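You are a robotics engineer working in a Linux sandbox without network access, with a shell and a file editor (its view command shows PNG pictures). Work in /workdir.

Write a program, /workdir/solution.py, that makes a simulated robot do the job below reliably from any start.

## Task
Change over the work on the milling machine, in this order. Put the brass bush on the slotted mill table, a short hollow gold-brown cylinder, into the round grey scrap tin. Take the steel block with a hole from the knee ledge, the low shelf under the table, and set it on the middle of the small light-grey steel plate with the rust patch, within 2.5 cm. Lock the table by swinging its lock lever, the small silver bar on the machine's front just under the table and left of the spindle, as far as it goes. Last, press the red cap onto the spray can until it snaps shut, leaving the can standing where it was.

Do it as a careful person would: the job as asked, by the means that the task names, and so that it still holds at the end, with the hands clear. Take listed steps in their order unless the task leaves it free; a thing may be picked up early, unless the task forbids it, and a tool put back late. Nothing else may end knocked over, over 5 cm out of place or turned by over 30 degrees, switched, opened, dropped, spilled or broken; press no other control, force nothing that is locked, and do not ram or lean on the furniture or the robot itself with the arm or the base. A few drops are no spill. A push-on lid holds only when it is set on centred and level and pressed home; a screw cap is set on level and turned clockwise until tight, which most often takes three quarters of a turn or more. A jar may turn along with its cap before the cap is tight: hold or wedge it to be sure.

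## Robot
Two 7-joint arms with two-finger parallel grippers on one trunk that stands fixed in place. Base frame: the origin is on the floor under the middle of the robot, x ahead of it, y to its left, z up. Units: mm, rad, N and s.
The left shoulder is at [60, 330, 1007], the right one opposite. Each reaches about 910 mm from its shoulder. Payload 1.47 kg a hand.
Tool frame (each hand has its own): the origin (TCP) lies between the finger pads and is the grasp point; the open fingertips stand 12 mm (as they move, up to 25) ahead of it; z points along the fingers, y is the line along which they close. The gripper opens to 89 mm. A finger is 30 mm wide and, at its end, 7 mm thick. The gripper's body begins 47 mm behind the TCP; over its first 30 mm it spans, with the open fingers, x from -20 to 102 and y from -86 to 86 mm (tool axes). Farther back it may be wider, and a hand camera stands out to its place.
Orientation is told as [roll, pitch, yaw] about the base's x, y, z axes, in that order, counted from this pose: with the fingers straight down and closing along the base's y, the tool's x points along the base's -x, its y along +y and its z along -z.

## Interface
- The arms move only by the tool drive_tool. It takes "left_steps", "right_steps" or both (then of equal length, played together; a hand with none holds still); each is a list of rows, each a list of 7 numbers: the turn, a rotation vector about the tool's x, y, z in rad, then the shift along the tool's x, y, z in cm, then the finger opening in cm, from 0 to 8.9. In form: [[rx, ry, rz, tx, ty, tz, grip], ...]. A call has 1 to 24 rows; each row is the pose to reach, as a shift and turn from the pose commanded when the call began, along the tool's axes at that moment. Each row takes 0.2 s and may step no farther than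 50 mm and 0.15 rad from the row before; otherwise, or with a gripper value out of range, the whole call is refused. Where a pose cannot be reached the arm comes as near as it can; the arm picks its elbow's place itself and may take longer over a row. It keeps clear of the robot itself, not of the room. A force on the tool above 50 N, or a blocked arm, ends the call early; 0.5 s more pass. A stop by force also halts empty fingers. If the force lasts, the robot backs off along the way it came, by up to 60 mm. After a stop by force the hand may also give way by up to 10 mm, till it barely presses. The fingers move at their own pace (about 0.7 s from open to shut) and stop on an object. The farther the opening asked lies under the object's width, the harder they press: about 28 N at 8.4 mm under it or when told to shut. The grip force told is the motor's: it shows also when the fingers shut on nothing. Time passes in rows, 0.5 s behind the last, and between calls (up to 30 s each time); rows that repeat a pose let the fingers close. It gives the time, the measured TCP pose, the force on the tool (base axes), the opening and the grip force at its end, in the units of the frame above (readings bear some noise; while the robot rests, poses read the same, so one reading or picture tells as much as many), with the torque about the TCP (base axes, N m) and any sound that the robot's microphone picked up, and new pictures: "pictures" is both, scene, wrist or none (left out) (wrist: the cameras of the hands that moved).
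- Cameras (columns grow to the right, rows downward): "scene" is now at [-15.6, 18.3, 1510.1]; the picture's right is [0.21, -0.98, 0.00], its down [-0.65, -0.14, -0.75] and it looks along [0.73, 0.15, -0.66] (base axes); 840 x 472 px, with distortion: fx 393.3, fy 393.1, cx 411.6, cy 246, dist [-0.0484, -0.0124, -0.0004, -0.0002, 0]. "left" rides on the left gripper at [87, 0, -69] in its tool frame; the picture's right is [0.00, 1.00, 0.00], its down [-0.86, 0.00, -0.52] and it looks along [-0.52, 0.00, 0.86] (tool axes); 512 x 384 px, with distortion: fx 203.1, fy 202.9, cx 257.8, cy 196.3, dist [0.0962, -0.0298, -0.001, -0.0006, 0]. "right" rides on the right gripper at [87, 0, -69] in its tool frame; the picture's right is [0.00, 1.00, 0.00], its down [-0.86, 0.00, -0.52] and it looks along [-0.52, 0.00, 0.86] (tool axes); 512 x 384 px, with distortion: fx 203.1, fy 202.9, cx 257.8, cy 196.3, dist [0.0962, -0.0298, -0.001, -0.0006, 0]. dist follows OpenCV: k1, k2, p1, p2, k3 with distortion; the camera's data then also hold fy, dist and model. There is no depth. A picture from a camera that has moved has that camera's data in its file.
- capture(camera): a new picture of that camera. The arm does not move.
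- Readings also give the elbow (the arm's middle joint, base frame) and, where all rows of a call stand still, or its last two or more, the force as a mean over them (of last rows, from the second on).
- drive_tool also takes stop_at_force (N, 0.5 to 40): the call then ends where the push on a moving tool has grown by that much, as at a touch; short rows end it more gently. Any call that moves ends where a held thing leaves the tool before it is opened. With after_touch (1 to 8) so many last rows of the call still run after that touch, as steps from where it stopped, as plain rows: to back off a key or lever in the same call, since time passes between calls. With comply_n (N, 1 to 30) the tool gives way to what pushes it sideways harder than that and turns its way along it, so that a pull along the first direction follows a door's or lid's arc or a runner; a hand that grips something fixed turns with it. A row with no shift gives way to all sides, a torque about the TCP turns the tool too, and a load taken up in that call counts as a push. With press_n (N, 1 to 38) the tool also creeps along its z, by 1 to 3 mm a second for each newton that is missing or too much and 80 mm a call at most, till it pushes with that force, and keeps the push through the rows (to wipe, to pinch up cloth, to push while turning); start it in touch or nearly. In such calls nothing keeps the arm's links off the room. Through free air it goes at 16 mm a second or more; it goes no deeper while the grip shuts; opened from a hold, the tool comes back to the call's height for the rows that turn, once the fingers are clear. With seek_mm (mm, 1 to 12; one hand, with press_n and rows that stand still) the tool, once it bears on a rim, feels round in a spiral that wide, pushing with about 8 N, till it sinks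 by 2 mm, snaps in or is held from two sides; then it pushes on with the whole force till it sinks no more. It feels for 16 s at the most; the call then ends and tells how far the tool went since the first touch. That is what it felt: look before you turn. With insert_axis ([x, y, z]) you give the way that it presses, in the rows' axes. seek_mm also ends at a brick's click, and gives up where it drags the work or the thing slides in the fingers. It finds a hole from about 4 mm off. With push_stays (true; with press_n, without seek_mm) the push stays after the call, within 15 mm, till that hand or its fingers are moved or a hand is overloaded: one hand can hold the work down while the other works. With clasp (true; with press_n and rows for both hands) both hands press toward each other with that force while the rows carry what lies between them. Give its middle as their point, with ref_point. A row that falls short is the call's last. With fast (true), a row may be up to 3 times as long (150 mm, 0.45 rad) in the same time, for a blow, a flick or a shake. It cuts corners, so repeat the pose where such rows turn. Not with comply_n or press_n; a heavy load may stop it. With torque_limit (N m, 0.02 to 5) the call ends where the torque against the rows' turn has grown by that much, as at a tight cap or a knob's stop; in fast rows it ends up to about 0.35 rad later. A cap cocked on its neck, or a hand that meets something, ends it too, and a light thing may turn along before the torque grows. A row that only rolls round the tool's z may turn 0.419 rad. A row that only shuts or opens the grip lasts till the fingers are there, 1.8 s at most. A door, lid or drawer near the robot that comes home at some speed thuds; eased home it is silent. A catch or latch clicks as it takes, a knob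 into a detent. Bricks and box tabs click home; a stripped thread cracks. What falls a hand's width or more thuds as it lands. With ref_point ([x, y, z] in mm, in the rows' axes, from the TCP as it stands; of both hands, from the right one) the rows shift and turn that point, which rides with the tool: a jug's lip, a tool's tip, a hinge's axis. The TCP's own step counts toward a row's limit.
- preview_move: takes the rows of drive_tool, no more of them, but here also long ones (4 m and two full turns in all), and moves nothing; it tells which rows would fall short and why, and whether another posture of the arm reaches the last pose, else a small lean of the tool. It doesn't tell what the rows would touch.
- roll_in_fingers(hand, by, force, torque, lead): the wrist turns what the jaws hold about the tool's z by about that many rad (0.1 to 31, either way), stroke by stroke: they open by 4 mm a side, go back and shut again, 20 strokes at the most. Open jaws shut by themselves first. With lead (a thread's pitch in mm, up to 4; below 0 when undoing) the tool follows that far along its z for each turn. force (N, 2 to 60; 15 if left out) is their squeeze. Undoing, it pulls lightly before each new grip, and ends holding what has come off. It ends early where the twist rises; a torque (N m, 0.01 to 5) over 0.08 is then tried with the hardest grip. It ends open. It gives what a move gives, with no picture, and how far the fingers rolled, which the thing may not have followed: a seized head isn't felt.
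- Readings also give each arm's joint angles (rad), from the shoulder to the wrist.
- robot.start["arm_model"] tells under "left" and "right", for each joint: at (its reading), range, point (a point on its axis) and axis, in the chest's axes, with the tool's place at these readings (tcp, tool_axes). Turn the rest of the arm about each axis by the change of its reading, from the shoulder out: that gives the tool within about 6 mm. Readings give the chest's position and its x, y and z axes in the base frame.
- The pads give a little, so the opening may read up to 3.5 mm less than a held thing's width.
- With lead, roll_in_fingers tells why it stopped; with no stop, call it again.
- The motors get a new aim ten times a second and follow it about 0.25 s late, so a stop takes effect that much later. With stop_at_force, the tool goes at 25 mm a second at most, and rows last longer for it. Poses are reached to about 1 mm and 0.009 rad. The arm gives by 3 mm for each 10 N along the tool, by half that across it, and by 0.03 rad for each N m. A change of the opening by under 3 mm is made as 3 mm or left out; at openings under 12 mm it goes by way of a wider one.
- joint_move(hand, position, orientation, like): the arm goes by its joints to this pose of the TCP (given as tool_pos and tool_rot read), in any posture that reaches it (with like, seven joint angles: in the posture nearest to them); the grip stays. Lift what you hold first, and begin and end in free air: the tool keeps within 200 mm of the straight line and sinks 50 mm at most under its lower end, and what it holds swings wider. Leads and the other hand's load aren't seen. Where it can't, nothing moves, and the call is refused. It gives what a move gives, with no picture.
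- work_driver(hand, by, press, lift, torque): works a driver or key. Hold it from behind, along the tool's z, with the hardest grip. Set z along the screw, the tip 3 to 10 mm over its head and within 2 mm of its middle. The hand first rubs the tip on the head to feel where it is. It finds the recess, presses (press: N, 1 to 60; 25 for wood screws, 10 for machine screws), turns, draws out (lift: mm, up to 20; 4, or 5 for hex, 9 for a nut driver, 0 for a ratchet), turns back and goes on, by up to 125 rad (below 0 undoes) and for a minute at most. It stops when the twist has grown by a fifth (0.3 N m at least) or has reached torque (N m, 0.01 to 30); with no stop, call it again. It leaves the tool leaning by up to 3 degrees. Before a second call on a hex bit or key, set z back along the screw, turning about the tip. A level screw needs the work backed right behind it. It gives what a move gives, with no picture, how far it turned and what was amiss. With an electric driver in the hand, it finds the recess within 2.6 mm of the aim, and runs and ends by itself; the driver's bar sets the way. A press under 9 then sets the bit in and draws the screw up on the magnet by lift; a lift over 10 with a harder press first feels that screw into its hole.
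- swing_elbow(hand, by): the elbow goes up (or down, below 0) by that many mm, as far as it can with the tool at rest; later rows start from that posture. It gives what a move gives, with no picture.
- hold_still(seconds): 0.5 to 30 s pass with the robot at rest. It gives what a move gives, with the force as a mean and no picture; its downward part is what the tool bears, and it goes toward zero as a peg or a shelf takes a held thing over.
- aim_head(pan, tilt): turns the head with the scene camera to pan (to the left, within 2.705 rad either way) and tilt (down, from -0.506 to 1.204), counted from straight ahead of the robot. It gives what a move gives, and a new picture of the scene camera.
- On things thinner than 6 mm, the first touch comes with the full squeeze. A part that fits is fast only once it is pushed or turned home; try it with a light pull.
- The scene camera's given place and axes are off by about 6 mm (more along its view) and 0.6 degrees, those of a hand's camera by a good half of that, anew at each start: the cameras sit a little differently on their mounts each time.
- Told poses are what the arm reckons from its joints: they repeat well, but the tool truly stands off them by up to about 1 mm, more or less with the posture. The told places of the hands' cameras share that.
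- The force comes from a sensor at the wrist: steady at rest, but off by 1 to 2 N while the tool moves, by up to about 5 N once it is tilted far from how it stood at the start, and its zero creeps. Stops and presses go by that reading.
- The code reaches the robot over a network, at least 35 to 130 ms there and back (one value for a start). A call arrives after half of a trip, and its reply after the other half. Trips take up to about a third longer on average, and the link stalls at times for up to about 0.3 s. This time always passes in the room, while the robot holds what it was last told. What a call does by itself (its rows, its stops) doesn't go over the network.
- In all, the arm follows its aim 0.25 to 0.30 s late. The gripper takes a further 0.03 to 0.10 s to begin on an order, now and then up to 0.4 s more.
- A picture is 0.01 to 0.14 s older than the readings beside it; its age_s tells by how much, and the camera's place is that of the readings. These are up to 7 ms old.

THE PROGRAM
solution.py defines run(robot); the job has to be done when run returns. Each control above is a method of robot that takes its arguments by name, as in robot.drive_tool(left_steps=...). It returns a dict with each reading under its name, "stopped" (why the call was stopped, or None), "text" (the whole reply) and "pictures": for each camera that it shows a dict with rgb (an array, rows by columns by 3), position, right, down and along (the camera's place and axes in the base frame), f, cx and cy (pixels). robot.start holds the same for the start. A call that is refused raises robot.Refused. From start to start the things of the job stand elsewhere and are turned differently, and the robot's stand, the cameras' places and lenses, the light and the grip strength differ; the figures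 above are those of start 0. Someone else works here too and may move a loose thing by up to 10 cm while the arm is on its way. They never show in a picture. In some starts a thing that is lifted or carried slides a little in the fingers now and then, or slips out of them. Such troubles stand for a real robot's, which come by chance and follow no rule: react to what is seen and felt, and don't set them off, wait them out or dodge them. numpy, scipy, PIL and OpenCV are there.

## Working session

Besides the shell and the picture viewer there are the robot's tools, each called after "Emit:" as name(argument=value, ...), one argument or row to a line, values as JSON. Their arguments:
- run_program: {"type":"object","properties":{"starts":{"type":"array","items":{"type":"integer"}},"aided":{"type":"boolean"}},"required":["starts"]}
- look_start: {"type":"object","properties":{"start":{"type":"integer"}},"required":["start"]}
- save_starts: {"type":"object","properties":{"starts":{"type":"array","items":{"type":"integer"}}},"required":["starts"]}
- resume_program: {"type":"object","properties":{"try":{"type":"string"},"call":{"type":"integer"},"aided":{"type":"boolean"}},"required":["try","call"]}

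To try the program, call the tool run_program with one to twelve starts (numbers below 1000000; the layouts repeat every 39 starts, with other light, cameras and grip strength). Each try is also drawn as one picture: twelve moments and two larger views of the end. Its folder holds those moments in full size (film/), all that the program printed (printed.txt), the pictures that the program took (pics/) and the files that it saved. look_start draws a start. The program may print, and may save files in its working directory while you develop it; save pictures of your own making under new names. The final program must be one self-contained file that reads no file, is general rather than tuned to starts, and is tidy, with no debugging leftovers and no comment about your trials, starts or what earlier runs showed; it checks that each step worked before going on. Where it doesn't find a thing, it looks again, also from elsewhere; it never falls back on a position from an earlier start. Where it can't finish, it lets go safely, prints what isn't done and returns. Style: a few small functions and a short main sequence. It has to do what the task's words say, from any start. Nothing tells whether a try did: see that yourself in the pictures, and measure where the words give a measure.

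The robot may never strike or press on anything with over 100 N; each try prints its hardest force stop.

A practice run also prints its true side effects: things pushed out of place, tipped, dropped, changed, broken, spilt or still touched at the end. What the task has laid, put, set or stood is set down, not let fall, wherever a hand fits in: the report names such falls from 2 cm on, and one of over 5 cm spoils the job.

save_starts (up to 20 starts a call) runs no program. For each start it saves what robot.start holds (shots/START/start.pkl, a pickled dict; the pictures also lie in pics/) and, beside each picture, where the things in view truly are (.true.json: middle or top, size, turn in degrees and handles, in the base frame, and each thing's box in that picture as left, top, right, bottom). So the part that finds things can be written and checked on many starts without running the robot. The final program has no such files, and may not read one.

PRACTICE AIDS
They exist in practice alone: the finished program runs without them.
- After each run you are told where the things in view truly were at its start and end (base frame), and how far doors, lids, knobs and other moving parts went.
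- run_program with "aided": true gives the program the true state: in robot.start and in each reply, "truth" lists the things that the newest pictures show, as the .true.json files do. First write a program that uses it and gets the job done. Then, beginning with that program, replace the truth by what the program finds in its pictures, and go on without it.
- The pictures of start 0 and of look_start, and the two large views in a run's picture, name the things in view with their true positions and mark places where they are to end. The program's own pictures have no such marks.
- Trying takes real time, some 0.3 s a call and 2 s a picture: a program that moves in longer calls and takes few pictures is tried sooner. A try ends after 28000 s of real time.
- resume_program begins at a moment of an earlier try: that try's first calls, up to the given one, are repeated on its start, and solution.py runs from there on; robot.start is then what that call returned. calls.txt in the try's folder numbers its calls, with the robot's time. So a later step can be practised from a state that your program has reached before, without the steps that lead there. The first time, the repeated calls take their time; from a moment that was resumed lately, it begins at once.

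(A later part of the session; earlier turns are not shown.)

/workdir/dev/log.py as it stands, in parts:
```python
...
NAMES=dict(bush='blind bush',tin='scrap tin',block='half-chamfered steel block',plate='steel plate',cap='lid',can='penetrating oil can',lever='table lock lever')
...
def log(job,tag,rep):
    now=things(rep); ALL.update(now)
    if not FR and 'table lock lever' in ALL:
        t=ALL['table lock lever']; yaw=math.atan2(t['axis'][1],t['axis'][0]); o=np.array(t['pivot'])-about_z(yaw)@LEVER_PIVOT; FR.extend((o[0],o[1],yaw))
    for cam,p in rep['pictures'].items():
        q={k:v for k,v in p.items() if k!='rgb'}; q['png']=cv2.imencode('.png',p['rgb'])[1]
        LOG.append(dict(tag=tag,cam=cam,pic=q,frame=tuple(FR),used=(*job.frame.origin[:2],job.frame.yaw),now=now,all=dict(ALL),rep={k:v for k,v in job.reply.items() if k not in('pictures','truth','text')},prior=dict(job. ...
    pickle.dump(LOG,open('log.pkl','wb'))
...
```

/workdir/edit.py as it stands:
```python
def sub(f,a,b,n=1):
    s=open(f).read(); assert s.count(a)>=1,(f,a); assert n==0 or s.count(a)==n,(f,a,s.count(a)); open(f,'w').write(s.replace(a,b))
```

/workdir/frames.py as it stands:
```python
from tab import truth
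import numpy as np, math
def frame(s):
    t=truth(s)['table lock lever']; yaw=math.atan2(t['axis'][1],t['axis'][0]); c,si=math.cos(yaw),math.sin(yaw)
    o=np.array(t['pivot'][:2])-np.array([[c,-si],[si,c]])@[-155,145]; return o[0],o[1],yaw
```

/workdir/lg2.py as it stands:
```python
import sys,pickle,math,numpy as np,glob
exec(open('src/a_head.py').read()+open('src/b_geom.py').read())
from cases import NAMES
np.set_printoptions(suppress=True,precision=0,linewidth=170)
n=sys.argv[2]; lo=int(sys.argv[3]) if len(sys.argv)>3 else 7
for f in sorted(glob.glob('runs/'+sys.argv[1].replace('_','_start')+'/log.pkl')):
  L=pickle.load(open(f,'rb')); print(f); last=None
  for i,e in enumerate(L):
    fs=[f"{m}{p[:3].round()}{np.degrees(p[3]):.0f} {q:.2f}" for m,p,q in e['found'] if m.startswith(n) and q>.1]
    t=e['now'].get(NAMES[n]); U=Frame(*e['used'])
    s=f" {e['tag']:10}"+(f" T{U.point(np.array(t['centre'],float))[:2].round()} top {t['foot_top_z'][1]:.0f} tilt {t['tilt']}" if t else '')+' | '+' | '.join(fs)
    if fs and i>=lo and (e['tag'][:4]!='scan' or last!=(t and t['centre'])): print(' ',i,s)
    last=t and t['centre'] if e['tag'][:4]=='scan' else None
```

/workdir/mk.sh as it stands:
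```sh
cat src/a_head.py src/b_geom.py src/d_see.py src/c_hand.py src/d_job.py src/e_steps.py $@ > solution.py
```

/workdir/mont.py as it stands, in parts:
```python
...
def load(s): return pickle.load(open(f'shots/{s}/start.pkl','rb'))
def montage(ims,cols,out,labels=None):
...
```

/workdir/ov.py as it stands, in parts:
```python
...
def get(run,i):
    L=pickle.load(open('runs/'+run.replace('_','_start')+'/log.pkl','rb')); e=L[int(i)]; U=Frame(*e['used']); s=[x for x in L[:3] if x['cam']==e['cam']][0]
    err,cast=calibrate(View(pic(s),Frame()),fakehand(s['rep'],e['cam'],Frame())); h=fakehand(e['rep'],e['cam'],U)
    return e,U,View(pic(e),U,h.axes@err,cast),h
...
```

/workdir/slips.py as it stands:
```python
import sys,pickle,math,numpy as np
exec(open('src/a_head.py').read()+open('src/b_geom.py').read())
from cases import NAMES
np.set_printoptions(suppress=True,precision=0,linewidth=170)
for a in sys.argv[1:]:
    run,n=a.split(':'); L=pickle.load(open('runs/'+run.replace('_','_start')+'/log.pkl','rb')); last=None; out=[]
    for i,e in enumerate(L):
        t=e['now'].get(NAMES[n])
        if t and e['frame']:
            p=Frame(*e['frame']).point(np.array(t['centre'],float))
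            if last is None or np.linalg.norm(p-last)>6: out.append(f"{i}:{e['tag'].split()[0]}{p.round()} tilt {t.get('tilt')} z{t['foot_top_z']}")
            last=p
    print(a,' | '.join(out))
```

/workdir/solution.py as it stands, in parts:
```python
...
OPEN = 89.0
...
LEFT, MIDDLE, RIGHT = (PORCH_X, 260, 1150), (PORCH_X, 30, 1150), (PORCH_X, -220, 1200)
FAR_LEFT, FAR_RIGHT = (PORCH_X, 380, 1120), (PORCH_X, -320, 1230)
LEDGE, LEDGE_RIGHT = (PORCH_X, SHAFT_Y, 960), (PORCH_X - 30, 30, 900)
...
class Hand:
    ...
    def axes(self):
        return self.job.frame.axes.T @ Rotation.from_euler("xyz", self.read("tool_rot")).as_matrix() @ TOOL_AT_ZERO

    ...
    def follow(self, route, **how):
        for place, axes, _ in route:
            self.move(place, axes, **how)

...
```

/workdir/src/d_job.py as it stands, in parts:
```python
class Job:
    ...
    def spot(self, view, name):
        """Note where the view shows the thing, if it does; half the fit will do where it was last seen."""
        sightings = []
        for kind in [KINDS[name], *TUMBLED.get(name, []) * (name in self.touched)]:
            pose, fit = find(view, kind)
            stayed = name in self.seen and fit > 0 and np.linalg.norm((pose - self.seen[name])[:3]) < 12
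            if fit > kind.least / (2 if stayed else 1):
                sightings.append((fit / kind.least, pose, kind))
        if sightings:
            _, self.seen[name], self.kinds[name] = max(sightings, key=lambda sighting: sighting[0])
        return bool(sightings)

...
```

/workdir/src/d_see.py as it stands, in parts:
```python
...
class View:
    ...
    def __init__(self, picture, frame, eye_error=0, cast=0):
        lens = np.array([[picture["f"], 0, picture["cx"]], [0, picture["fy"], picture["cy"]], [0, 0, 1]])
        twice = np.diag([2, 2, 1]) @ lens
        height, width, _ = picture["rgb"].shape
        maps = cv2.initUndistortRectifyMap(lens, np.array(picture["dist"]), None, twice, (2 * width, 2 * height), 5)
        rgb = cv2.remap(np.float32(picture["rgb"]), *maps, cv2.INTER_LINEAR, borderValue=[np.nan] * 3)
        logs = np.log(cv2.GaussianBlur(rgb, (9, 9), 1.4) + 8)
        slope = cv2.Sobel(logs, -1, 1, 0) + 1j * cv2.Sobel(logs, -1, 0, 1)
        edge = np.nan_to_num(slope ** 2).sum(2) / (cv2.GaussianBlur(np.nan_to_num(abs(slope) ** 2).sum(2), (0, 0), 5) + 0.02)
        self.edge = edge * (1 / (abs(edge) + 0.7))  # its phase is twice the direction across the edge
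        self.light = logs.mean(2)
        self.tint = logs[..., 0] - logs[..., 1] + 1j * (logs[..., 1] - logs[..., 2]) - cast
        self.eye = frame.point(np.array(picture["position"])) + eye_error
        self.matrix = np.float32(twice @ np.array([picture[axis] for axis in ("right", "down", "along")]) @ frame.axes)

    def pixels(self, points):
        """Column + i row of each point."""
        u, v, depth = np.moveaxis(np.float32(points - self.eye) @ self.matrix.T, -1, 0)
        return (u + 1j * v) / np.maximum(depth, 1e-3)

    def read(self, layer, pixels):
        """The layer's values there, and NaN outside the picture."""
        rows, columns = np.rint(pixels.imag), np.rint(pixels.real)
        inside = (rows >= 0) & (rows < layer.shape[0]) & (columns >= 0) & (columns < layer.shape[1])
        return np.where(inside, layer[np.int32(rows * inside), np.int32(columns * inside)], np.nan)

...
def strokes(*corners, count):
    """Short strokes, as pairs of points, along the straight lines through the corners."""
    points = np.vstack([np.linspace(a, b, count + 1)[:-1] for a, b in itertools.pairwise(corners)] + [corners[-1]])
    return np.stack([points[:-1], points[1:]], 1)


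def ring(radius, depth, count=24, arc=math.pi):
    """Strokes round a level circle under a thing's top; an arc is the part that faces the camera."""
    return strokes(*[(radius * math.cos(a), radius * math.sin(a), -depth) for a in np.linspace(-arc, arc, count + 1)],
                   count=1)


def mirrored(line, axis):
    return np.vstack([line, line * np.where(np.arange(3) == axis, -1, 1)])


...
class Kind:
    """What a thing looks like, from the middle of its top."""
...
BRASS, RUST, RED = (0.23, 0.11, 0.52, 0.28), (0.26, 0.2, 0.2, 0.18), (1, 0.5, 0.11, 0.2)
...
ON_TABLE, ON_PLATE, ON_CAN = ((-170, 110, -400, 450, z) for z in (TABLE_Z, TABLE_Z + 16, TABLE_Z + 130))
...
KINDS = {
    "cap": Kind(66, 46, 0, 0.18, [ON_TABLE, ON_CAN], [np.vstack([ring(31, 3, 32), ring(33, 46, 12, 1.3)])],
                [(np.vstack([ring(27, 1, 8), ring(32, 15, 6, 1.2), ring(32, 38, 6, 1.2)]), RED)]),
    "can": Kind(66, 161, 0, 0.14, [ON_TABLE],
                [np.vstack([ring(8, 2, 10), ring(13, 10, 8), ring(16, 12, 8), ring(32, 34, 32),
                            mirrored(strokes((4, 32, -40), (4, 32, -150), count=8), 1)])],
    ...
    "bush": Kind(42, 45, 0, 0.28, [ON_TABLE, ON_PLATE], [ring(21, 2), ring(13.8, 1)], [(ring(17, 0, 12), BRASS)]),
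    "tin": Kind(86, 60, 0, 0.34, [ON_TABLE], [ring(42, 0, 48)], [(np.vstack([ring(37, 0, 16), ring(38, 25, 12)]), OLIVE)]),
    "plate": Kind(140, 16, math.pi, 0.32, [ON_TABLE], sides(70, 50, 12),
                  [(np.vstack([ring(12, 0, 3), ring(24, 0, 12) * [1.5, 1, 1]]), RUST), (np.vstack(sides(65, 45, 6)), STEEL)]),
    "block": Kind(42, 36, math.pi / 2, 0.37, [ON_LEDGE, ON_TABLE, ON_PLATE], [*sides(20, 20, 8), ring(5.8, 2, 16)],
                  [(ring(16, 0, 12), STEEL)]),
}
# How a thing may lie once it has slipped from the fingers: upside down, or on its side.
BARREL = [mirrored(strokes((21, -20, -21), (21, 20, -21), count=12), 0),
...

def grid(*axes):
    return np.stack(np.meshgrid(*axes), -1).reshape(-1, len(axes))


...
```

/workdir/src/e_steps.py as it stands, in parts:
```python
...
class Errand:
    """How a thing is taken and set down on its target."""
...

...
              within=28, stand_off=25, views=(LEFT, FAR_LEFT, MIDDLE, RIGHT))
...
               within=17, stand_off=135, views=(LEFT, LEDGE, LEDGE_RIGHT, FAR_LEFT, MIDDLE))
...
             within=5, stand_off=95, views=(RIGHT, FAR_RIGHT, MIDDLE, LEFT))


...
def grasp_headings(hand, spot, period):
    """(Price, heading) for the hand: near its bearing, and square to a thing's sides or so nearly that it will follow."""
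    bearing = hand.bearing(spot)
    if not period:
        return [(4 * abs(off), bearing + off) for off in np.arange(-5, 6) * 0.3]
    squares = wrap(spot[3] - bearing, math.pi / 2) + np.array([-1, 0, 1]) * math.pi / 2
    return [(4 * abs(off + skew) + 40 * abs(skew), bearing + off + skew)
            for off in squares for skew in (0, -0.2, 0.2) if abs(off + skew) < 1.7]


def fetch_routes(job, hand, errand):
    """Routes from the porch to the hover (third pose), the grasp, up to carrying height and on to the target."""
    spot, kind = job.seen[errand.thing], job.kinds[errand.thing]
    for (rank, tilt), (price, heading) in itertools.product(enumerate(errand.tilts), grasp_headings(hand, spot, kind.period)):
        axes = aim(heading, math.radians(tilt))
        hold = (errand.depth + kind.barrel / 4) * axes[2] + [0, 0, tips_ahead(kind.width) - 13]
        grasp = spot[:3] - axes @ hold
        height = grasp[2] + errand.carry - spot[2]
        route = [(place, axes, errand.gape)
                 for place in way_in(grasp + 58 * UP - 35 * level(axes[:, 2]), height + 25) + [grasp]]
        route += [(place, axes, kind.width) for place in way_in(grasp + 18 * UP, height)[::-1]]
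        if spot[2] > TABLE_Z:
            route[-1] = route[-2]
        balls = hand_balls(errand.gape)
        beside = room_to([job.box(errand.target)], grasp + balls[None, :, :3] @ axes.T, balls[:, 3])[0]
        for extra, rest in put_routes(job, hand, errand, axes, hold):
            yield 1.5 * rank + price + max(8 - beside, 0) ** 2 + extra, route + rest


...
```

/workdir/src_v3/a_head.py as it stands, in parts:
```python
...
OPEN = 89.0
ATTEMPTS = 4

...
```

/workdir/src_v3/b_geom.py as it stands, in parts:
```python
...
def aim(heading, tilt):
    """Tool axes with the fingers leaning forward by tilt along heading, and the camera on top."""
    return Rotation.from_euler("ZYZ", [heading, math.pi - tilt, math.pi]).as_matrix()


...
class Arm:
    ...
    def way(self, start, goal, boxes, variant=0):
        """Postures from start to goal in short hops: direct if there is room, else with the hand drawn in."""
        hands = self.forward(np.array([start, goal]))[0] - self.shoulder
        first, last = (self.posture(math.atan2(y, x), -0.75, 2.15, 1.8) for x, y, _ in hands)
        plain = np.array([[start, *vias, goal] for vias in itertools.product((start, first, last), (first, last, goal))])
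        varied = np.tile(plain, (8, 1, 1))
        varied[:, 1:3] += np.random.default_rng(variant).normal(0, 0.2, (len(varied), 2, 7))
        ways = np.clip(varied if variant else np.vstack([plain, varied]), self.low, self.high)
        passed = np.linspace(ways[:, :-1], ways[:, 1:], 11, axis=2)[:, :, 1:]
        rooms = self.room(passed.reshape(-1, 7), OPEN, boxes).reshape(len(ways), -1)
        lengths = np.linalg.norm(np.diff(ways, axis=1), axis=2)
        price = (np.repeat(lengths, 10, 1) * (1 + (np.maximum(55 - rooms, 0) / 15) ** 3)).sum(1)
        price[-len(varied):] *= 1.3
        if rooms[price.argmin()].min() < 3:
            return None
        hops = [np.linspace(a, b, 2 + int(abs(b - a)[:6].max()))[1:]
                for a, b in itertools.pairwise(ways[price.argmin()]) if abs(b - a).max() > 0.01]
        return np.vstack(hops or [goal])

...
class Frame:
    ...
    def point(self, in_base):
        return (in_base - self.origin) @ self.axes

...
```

```bash
cd /workdir && export OMP_NUM_THREADS=1 && python lg2.py '025_*' block 8 | cut -c1-150 | grep -v "held" | head -60; python slips.py 025_4:bush 025_4:block 025_8:block 025_11:block 025_6:bush; python - <<'E'
from ov import *
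ims=[]
for run in ('025_8','025_11','025_4','025_2','025_6','025_12'):
    L=pickle.load(open('runs/'+run.replace('_','_start')+'/log.pkl','rb'))
    c=[(i,e) for i,e in enumerate(L) if NAMES['block'] in e['now'] and e['now'][NAMES['block']]['tilt']>20 and e['tag'][:4]!='held']
    for i,e in c[:1]+c[-1:]:
        e,U,v,h=get(run,i); u=v.pixels(U.point(np.array(e['now'][NAMES['block']]['centre'],float)))/2; im=pic(e)['rgb']
        x=int(np.clip(u.real-50,0,412)); y=int(np.clip(u.imag-45,0,294)); ims.append((cv2.resize(im[y:y+90,x:x+100],None,fx=2.4,fy=2.4,interpolation=cv2.INTER_CUBIC),f"{run}:{i} {e['now'][NAMES['block']]['tilt']}"))
montage([a for a,_ in ims],6,'v/a.png',[b for _,b in ims])
E
```

```text
runs/025_start11/log.pkl
  17  look block T[-232.  133.] top 764 tilt 0 | block[-231.  132.  764.]14 0.71
  19  scan       T[-170.   94.] top 772 tilt 90 | block[-114.  194.  976.]-3 0.22 | block1[-119.  197.  982.]91 0.42
  27  look block T[-170.   94.] top 772 tilt 90 | block[-176. -119.  764.]0 0.31 | block1[-178. -120.  770.]0 0.46
  28  look block T[-170.   94.] top 772 tilt 90 | block[-183. -119.  764.]91 0.28 | block1[-182. -120.  770.]0 0.45
  29  look block T[-170.   94.] top 772 tilt 90 | block[-191.   76.  764.]48 0.32 | block1[-165.   98.  770.]118 0.46
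  30  scan       T[-170.   94.] top 772 tilt 90 | block[ 82. 348. 992.]1 0.23 | block1[-120.  197.  982.]90 0.41
  32  look block T[-170.   94.] top 772 tilt 90 | block[-175. -118.  764.]1 0.28 | block1[-171. -116.  770.]90 0.45
  33  look block T[-170.   94.] top 772 tilt 90 | block[-182. -118.  764.]2 0.28 | block1[-181. -119.  770.]1 0.44
  34  look block T[-170.   94.] top 772 tilt 90 | block[-191.   76.  764.]49 0.32 | block1[-166.   98.  770.]117 0.46
runs/025_start12/log.pkl
  18  look block T[-193.  145.] top 767 tilt 3 | block[-191.  147.  764.]64 0.56
  20  scan       T[-219.   98.] top 780 tilt 29 | block[ 82. 357. 992.]1 0.23 | block1[ 16. -36. 998.]102 0.41
  22  look block T[-219.   98.] top 780 tilt 29 | block[-222.  105.  764.]20 0.58 | block1[-223.  107.  770.]21 0.56
  26  scan       T[-61. 230.] top 992 tilt 0 | block[-62. 232. 992.]-5 0.71 | block1[-66. 230. 998.]174 0.55
runs/025_start2/log.pkl
  18  look block T[-231.  132.] top 764 tilt 0 | block[-232.  132.  764.]13 0.70
  20  scan       T[-213.  103.] top 771 tilt 11 | block[ 87. 353. 992.]-1 0.24 | block1[ 80. 348. 998.]0 0.43
  22  look block T[-213.  103.] top 771 tilt 11 | block[-213.  106.  764.]70 0.58 | block1[-217.  107.  770.]69 0.54
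  26  scan       T[-60. 221.] top 992 tilt 0 | block[-61. 222. 992.]84 0.67 | block1[-60. 221. 982.]86 0.55
runs/025_start4/log.pkl
  23  look block T[-230.  135.] top 764 tilt 0 | block[-229.  134.  764.]15 0.66
  24  scan       T[-175.   81.] top 772 tilt 90 | block[103. 297. 976.]-3 0.21 | block1[-115.  191.  982.]-0 0.39
runs/025_start6/log.pkl
  17  look block T[-191.  132.] top 767 tilt 4 | block[-190.  134.  764.]8 0.58
  19  scan       T[-34. 222.] top 992 tilt 0 | block[-36. 223. 992.]20 0.61 | block1[-37. 225. 998.]109 0.50
  20  look block T[-34. 222.] top 992 tilt 0 | block[-36. 223. 992.]20 0.70 | block1[-38. 222. 998.]109 0.50
  24  scan       T[-61. 212.] top 992 tilt 0 | block[-63. 213. 992.]82 0.71 | block1[-64. 213. 998.]83 0.55
runs/025_start8/log.pkl
  18  look block T[-233.  133.] top 764 tilt 0 | block[-234.  134.  764.]13 0.67
  20  scan       T[-33. 256.] top 985 tilt 31 | block[-54. 256. 976.]-2 0.30 | block1[-60. 257. 982.]89 0.55
  21  look block T[-33. 256.] top 985 tilt 31 | block[-244.  118.  764.]64 0.28 | block1[-27. 256. 982.]87 0.44
  22  look block T[-33. 256.] top 985 tilt 31 | block[-280.  116.  764.]5 0.23 | block1[ 43. 175. 982.]-2 0.39
  23  look block T[-33. 256.] top 985 tilt 31 | block[-243.  104.  764.]5 0.27 | block1[-110.  142.  982.]0 0.41
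  24  scan       T[-33. 256.] top 985 tilt 31 | block[-64. 256. 992.]0 0.31 | block1[-60. 257. 982.]90 0.53
  25  look block T[-33. 256.] top 985 tilt 31 | block[-242.  115.  764.]65 0.27 | block1[-26. 255. 982.]87 0.46
  26  look block T[-33. 256.] top 985 tilt 31 | block[-280.  113.  764.]11 0.23 | block1[-149.  -19.  770.]89 0.38
  27  look block T[-33. 256.] top 985 tilt 31 | block[-243.  102.  764.]4 0.28 | block1[-243.  104.  770.]93 0.41
  28  scan       T[-33. 256.] top 985 tilt 31 | block[-54. 256. 976.]-1 0.31 | block1[-61. 257. 982.]89 0.55
  29  look block T[-33. 256.] top 985 tilt 31 | block[-243.  117.  764.]65 0.26 | block1[ 50. 175. 982.]3 0.47
  30  look block T[-33. 256.] top 985 tilt 31 | block[-279.  116.  764.]60 0.22 | block1[-149.  -16.  770.]90 0.39
  31  look block T[-33. 256.] top 985 tilt 31 | block[-243.  103.  764.]4 0.26 | block1[-243.  105.  770.]92 0.37
025_4:bush 0:start[-60. 217. 978.] tilt 0 z[956.0, 1001.0] | 8:held[ -59.  216. 1040.] tilt 0 z[1018.0, 1063.0] | 9:scan[-771.  688.   21.] tilt 90 z[-8.0, 50.0]
025_4:block 0:start[-233.  135.  746.] tilt 0 z[728.0, 764.0] | 24:scan[-178.   81.  751.] tilt 90 z[730.0, 772.0]
025_8:block 0:start[-233.  135.  746.] tilt 0 z[728.0, 764.0] | 19:held[-231.  128. 1013.] tilt 0 z[995.0, 1031.0] | 20:scan[-33. 258. 959.] tilt 31 z[932.0, 985.0]
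025_11:block 0:start[-233.  135.  746.] tilt 0 z[728.0, 764.0] | 18:held[-233.  129. 1012.] tilt 0 z[994.0, 1030.0] | 19:scan[-171.   96.  751.] tilt 90 z[730.0, 772.0]
025_6:bush 0:start[-60. 216. 978.] tilt 0 z[956.0, 1001.0] | 8:held[ -59.  217. 1039.] tilt 0 z[1017.0, 1062.0] | 9:scan[-24. 291. 962.] tilt 0 z[940.0, 985.0] | 11:held[ -25.  292. 1041.] tilt 0 z[1019.0, 1064.0] | 12:look[ -63.  371. 1038.] tilt 0 z[1015.0, 1060.0] | 14:scan[-39. 375. 974.] tilt 0 z[952.0, 997.0]
```

View /workdir/v/a.png

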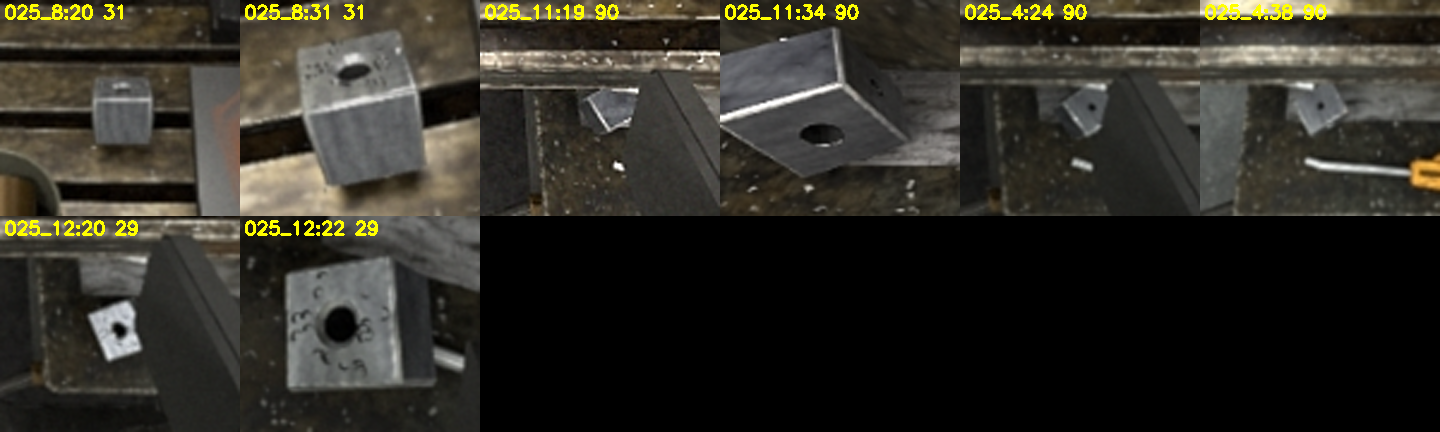

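```bash
cd /workdir && export OMP_NUM_THREADS=1 && python - <<'E'
from edit import sub
d='src/d_see.py'; e='src/e_steps.py'; j='src/d_job.py'
s=open(d).read(); a=s.index('# How a thing may lie'); b=s.index('def grid(')
s=s[:a]+'''# How a thing may lie after it has slipped from the fingers: upside down, or on its side.
TUMBLED = {"bush": [
    Kind(42, 45, 0, 0.3, [ON_TABLE, ON_PLATE], [ring(21, 1), mirrored(strokes((2, 21, -6), (2, 21, -42), count=8), 1)],
         [(np.vstack([ring(16, 0, 10), ring(21, 22, 4, 0.9)]), BRASS)]),
    Kind(45, 42, math.pi, 0.3, [ON_TABLE, ON_PLATE],
         [mirrored(strokes((21, -20, -21), (21, 20, -21), count=12), 0),
          mirrored(ring(21, 0, 12, 1.4)[..., [1, 2, 0]] + (0, 22, -21), 1)], [(ring(16, 3, 12), BRASS)], barrel=21),
]}


'''+s[b:]
open(d,'w').write(s)
sub(j,'''        sightings = []
        for kind in [KINDS[name], *TUMBLED.get(name, []) * (name in self.touched)]:
''','''        sightings, tumbled = [], TUMBLED.get(name, []) if name in self.touched else []
        for kind in [KINDS[name], *tumbled]:
''')
sub('src/a_head.py','ATTEMPTS = 4','ATTEMPTS = 5')
E
sh mk.sh; awk 'length>120{print FILENAME": "FNR": "length}' solution.py; python -m pyflakes solution.py 2>&1 | head; cat plan.py; grep -n "def find_held" -A12 solution.py
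```

```text
solution.py: 165: 121
solution.py: 235: 125
solution.py: 336: 123
solution.py: 338: 126
solution.py: 678: 121
solution.py: 726: 122
solution.py: 738: 126
python3.13: No module named pyflakes
"offline planning check on the kinematic stand-in: python plan.py '<starts>' [jitter seed]"
import sys,time,io,multiprocessing as mp
exec(''.join(open(f'src/{n}.py').read() for n in('a_head','b_geom','d_see','c_hand','d_job','e_steps')))
from fake import Fake
from frames import frame
from cases import local,NAMES
calibrate=lambda *a:(np.zeros(3),0); View=lambda *a:None; Hand.view=lambda s:s
def find_machine(v): return Frame(*FR),1
def find(hand,kind):
    n=[k for k in KINDS if KINDS[k] is kind][0]; T=TR[n]
    return T.copy(),float(abs(T[1]-hand.place[1])<260 and (T[2]<900)==(hand.place[2]<1000 and hand.place[0]<-180 and hand.place[2]<970) and not(n=='can' and TR['cap'][2]>1100))
def hold_of(h,e): return e.depth*h.axes[2]+[0,0,tips_ahead(KINDS[e.thing].width)-13]
_lower=lower
def lower(job,hand,errand):
    try: _lower(job,hand,errand)
    except Failed as e:
        if 'come to rest' not in str(e): raise
    hand.move(hand.place+20*UP); job.heard='snap' if errand is CAP else ''
    TR[errand.thing]=TR[errand.target]+[0,0,errand.rest,0]
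    print(errand.thing,hand.name[0],'%.0f'%np.degrees(np.arccos(-hand.axes[2,2])),end='; ')
push_home=lambda *a,**k:None
_g=Hand.grip
def g2(s,o): _g(s,o); return 59 if s.place[1]<0 and s.place[2]>900 else 42
Hand.grip=g2
see_lever=lambda h:(LEVER_PIVOT,1.22)
ATTEMPTS=2
_c=costs
def costs(hand,o,j,b):
    p=_c(hand,o,j,b)
    if len(o)>20 and len(o[0][1])>1 and len({tuple(x) for x in j})>1: print('<%s %.0f>'%(hand.name[0],p.min()),end='')
    return p
def setup(s,seed=None):
    global FR,TR
    f=Fake(s); FR=np.array(frame(s)); TR={n:local(FR,f.t[N]) for n,N in NAMES.items()}
    if seed is not None:
        g=np.random.default_rng([seed,s]); TR['block']=np.array([g.uniform(-255,-190),g.uniform(118,150),764,g.uniform(0,7)])
    return f
def one(a):
    out=io.StringIO(); t=time.time(); f=setup(*a); b=TR['block'].copy()
    with contextlib.redirect_stdout(out): run(f)
    return f'{a[0]} ({FR[0]:.0f},{FR[1]:.0f}) blk {b[0]:.0f},{b[1]:.0f},{np.degrees(wrap(b[3],np.pi/2)):.0f}: '+out.getvalue().replace('\n',' | ')+f' {time.time()-t:.0f}s'
if __name__=='__main__':
    with mp.Pool(2) as P:
        for r in P.imap(one,[(s,int(sys.argv[2]) if len(sys.argv)>2 else None) for s in eval(sys.argv[1])]): print(r,flush=True)
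377:def find_held(view, kind, hand):
378-    """Where the top of the thing is between the fingers, which may squash it, and how well it fits there."""
379-    squash = [1, min(1, hand.read("gripper_width") / kind.width) if not kind.period else 1, 1]
380-    turns = np.arange(0, kind.period or 0.1, math.pi / 2)
381-    kind = replace(kind, period=math.pi, lines=[line * squash for line in kind.lines])
382-    places = hand.place + grid(np.arange(-24, 25, 2), 0, np.arange(-14, 35, 2)) @ hand.axes.T
383-    heading = math.atan2(hand.axes[0, 1], -hand.axes[1, 1])
384-    poses = np.vstack([np.insert(places, 3, heading + turn, axis=1) for turn in turns])
385-    return best_pose(lambda poses: kind.fit(view, poses), poses, (2, 2, 2, 0))
386-
387-
388-def calibrate(view, hand):
389-    """By how a hand's camera shows the open grey fingers: how far it sits off its told place, and its colour cast."""
```

```bash
cd /workdir && export OMP_NUM_THREADS=1 && python - <<'E'
from edit import sub
d='src/d_see.py'; e='src/e_steps.py'; g='src/b_geom.py'
sub(d,'''    """Where the top of the thing is between the fingers, which may squash it, and how well it fits there."""
    squash = [1, min(1, hand.read("gripper_width") / kind.width) if not kind.period else 1, 1]
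    turns = np.arange(0, kind.period or 0.1, math.pi / 2)
    kind = replace(kind, period=math.pi, lines=[line * squash for line in kind.lines])
    places = hand.place + grid(np.arange(-24, 25, 2), 0, np.arange(-14, 35, 2)) @ hand.axes.T
    heading = math.atan2(hand.axes[0, 1], -hand.axes[1, 1])
    poses = np.vstack([np.insert(places, 3, heading + turn, axis=1) for turn in turns])
''','''    """Where the top of the thing is between the fingers, which may squash a round one, and how well it fits there."""
    places = hand.place + grid(np.arange(-24, 25, 2), 0, np.arange(-14, 35, 2)) @ hand.axes.T
    turns = math.atan2(hand.axes[0, 1], -hand.axes[1, 1]) + np.arange(0, kind.period or 0.1, math.pi / 2)
    poses = np.vstack([np.insert(places, 3, turn, axis=1) for turn in turns])
    if not kind.period:
        squash = [1, min(1, hand.read("gripper_width") / kind.width), 1]
        kind = replace(kind, period=math.pi, lines=[line * squash for line in kind.lines])
''')
sub(g,'''        plain = np.array([[start, *vias, goal] for vias in itertools.product((start, first, last), (first, last, goal))])
''','''        plain = np.array([[start, one, two, goal] for one in (start, first, last) for two in (first, last, goal)])
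''')
sub(d,'''        edge = np.nan_to_num(slope ** 2).sum(2) / (cv2.GaussianBlur(np.nan_to_num(abs(slope) ** 2).sum(2), (0, 0), 5) + 0.02)
''','''        busy = cv2.GaussianBlur(np.nan_to_num(abs(slope) ** 2).sum(2), (0, 0), 5)
        edge = np.nan_to_num(slope ** 2).sum(2) / (busy + 0.02)
''')
sub(d,'''[ring(42, 0, 48)], [(np.vstack''','''[ring(42, 0, 48)],
                [(np.vstack''')
sub(d,''' * [1.5, 1, 1]]), RUST), (np.vstack''',''' * [1.5, 1, 1]]), RUST),
                   (np.vstack''')
sub(e,'''BUSH = Errand("bush", "tin", depth=8, gape=70, play=5, tilts=(15, 22, 30, 38), carry=1062, rest=-3, overlap=60,
              within=28, stand_off=25, views=(LEFT, FAR_LEFT, MIDDLE, RIGHT))
BLOCK = Errand("block", "plate", depth=9, gape=62, play=20, tilts=(35, 45, 55, 63, 72), carry=1030, rest=36, overlap=0,
               within=17, stand_off=135, views=(LEFT, LEDGE, LEDGE_RIGHT, FAR_LEFT, MIDDLE))
CAP = Errand("cap", "can", depth=14, gape=OPEN, play=23, tilts=(42, 50, 34, 58), carry=1162, rest=15, overlap=35,
             within=5, stand_off=95, views=(RIGHT, FAR_RIGHT, MIDDLE, LEFT))
''','''BUSH = Errand("bush", "tin", depth=8, gape=70, play=5, tilts=(15, 22, 30, 38), carry=1062, rest=-3,
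              overlap=60, within=28, stand_off=25, views=(LEFT, FAR_LEFT, MIDDLE, RIGHT))
BLOCK = Errand("block", "plate", depth=9, gape=62, play=20, tilts=(35, 45, 55, 63, 72), carry=1030, rest=36,
               overlap=0, within=17, stand_off=135, views=(LEFT, LEDGE, LEDGE_RIGHT, FAR_LEFT, MIDDLE))
CAP = Errand("cap", "can", depth=14, gape=OPEN, play=23, tilts=(42, 50, 34, 58), carry=1162, rest=15,
             overlap=35, within=5, stand_off=95, views=(RIGHT, FAR_RIGHT, MIDDLE, LEFT))
''')
sub(e,'''"""(Price, heading) for the hand: near its bearing, and square to a thing's sides or so nearly that it will follow."""''','''"""(Price, heading) near the hand's bearing, square to a thing's sides or so nearly that it will follow."""''')
sub(e,'''    for (rank, tilt), (price, heading) in itertools.product(enumerate(errand.tilts), grasp_headings(hand, spot, kind.period)):
''','''    headings = grasp_headings(hand, spot, kind.period)
    for (rank, tilt), (price, heading) in itertools.product(enumerate(errand.tilts), headings):
''')
E
sh mk.sh; awk 'length>120{print FILENAME": "FNR": "length}' solution.py; time python plan.py 'range(39)' | cut -c1-170
```

```text
solution.py: 681: 121multiprocessing.pool.RemoteTraceback: 
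"""
Traceback (most recent call last):
  File "/workdir/plan.py", line 40, in one
    with contextlib.redirect_stdout(out): run(f)
                                          ~~~^^^
  File "<string>", line 966, in run
  File "<string>", line 946, in attempt
  File "<string>", line 871, in scrap_bush
  File "<string>", line 851, in bring
  File "<string>", line 697, in is_home
  File "<string>", line 689, in scan_from
  File "<string>", line 636, in scan
  File "<string>", line 625, in spot
  File "/workdir/plan.py", line 10, in find
    n=[k for k in KINDS if KINDS[k] is kind][0]; T=TR[n]
      ~~~~~~~~~~~~~~~~~~~~~~~~~~~~~~~~~~~~~~^^^
IndexError: list index out of range
"""

The above exception was the direct cause of the following exception:

Traceback (most recent call last):
  File "/workdir/plan.py", line 44, in <module>
    for r in P.imap(one,[(s,int(sys.argv[2]) if len(sys.argv)>2 else None) for s in eval(sys.argv[1])]): print(r,flush=True)
             ~~~~~~^^^^^^^^^^^^^^^^^^^^^^^^^^^^^^^^^^^^^^^^^^^^^^^^^^^^^^^^^^^^^^^^^^^^^^^^^^^^^^^^^^^^
IndexError: list index out of range

real	0m7.674s
user	0m13.983s
sys	0m0.437s
```

```bash
cd /workdir && export OMP_NUM_THREADS=1 && sed -i 's/^from fake import Fake/TUMBLED={}\nfrom fake import Fake/' plan.py; sed -n 681p solution.py; time python plan.py 'range(39)' | cut -c1-170
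```

```text
        yield 8 * abs(heading) + abs(best - tilt) / 4, [(np.array(place, float), aim(heading, math.radians(tilt)), OPEN)]
0 (725,30) blk -216,140,-25: <l 0><r inf>bush l 15; <l 9><r 12>block l 55; <l inf><r 2>cap r 50; All done. |  17s
1 (725,30) blk -206,144,-45: <l 0><r inf>bush l 15; <l 9><r 5>block r 55; <l inf><r 3>cap r 50; All done. |  17s
2 (725,30) blk -233,135,14: <l 0><r inf>bush l 15; <l 4><r 4>block l 45; <l 5><r 2>cap r 50; All done. |  16s
3 (675,80) blk -200,141,-32: <l 0><r inf>bush l 15; <l 16><r 7>block r 63; <l 5><r 2>cap r 50; All done. |  15s
4 (775,30) blk -233,135,14: <l 2><r inf>bush l 22; <l 4><r 6>block l 45; <l inf><r 2>cap r 50; All done. |  16s
5 (775,30) blk -189,144,-38: <l 0><r inf>bush l 15; <l 9><r 19>block l 72; <l 5><r 3>cap r 50; All done. |  17s
6 (775,30) blk -191,136,2: <l 0><r inf>bush l 15; <l 7><r 8>block l 63; <l inf><r 2>cap r 50; All done. |  16s
7 (569,-527) blk -239,139,8: <l inf><r 2>bush r 15; <l 4><r 6>block l 45; <l inf><r 6>cap r 50; All done. |  20s
8 (725,30) blk -233,135,14: <l 0><r inf>bush l 15; <l 4><r 6>block l 45; <l 5><r 2>cap r 50; All done. |  15s
9 (725,80) blk -210,143,2: <l 0><r inf>bush l 15; <l 11><r 7>block r 55; <l inf><r 2>cap r 50; All done. |  15s
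10 (725,30) blk -233,135,14: <l 0><r inf>bush l 15; <l 5><r 4>block l 45; <l 11><r 3>cap r 50; All done. |  14s
11 (725,80) blk -233,135,14: <l 0><r inf>bush l 15; <l 4><r 8>block l 45; <l inf><r 4>cap r 58; All done. |  16s
12 (725,30) blk -193,140,-27: <l 0><r inf>bush l 15; <l 13><r 19>block l 63; <l inf><r 2>cap r 50; All done. |  16s
13 (725,30) blk -233,135,14: <l 0><r inf>bush l 15; <l 4><r 4>block l 45; <l inf><r 2>cap r 50; All done. |  15s
14 (725,30) blk -183,143,33: <l 0><r inf>bush l 15; <l 17><r 16>block l 72; <l 2><r 4>cap l 50; All done. |  16s
15 (725,30) blk -201,145,15: <l 0><r inf>bush l 15; <l 9><r 7>block r 55; <l 2><r 3>cap r 50; All done. |  15s
16 (725,30) blk -205,142,-9: <l 0><r inf>bush l 15; <l 8><r 8>block l 55; <l 2><r 4>cap l 50; All done. |  15s
17 (675,80) blk -233,135,14: <l 0><r inf>bush l 15; <l 8><r 5>block r 45; <l 4><r 2>cap r 50; All done. |  13s
18 (675,80) blk -220,145,-25: <l 0><r inf>bush l 15; <l 17><r 12>block r 55; <l 2><r 7>cap l 50; All done. |  13s
19 (675,80) blk -189,144,-33: <l 0><r inf>bush l 15; <l 31><r 26>block r 72; <l 4><r 2>cap r 50; All done. |  15s
20 (534,-491) blk -233,135,14: <l inf><r 3>bush r 30; <l 5><r 5>block r 45; <l inf><r 7>cap r 50; All done. |  17s
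21 (725,30) blk -233,135,14: <l 0><r inf>bush l 15; <l 4><r 4>block l 45; <l inf><r 3>cap r 50; All done. |  15s
22 (625,30) blk -184,143,-28: <l 0><r inf>bush l 15; <l 40><r inf>block l 72; <l inf><r 2>cap r 50; All done. |  13s
23 (825,30) blk -246,137,6: <l 2><r inf>bush l 15; <l 4><r 17>block l 45; <l inf><r 3>cap r 50; All done. |  18s
24 (725,80) blk -233,135,14: <l 0><r inf>bush l 15; <l 6><r 5>block l 45; <l 5><r 2>cap r 50; All done. |  14s
25 (725,30) blk -222,147,12: <l 0><r inf>bush l 15; <l 8><r 8>block l 45; <l 7><r 2>cap r 50; All done. |  15s
26 (725,80) blk -233,135,14: <l 0><r inf>bush l 15; <l 6><r 8>block l 45; <l 2><r 2>cap r 50; All done. |  15s
27 (725,30) blk -202,138,10: <l 0><r inf>bush l 15; <l 15><r 8>block r 55; <l inf><r 3>cap r 50; All done. |  16s
28 (725,80) blk -233,135,14: <l 0><r inf>bush l 15; <l 4><r 8>block l 45; <l 2><r 6>cap l 50; All done. |  14s
29 (725,30) blk -233,135,14: <l 0><r inf>bush l 15; <l 4><r 4>block l 45; <l inf><r 2>cap r 50; All done. |  16s
30 (725,80) blk -233,135,14: <l 0><r inf>bush l 15; <l 4><r 8>block l 45; <l 5><r 2>cap r 50; All done. |  15s
31 (775,80) blk -233,135,14: <l 0><r inf>bush l 15; <l 4><r 10>block l 45; <l inf><r 2>cap r 50; All done. |  15s
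32 (675,30) blk -188,139,5: <l 0><r inf>bush l 15; <l 27><r 10>block r 63; <l inf><r 2>cap r 50; All done. |  15s
33 (725,30) blk -190,138,9: <l 0><r inf>bush l 15; <l 19><r 10>block r 63; <l inf><r 2>cap r 50; All done. |  15s
34 (775,30) blk -233,135,14: <l 2><r inf>bush l 22; <l 5><r 10>block l 45; <l 15><r 2>cap r 50; All done. |  16s
35 (775,30) blk -193,138,-6: <l 0><r inf>bush l 15; <l 6><r 9>block l 63; <l inf><r 2>cap r 50; All done. |  17s
36 (725,30) blk -257,141,2: <l 0><r inf>bush l 15; <l 9><r 5>block r 45; <l inf><r 2>cap r 50; All done. |  16s
37 (675,30) blk -233,135,14: <l 0><r inf>bush l 15; <l 5><r 5>block l 45; <l inf><r 2>cap r 50; All done. |  14s
38 (675,30) blk -233,135,14: <l 0><r inf>bush l 15; <l 5><r 5>block l 45; <l 26><r 7>cap r 58; All done. |  14s
real	5m2.748s
user	9m44.502s
sys	0m12.075s
```

```bash
cd /workdir && python - <<'E'
from edit import sub
sub('src/e_steps.py','''        yield 8 * abs(heading) + abs(best - tilt) / 4, [(np.array(place, float), aim(heading, math.radians(tilt)), OPEN)]
''','''        pose = np.array(place, float), aim(heading, math.radians(tilt)), OPEN
        yield 8 * abs(heading) + abs(best - tilt) / 4, [pose]
''')
E
sh mk.sh dev/log.py; python -c "import solution"
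```

```text
(no output)
```

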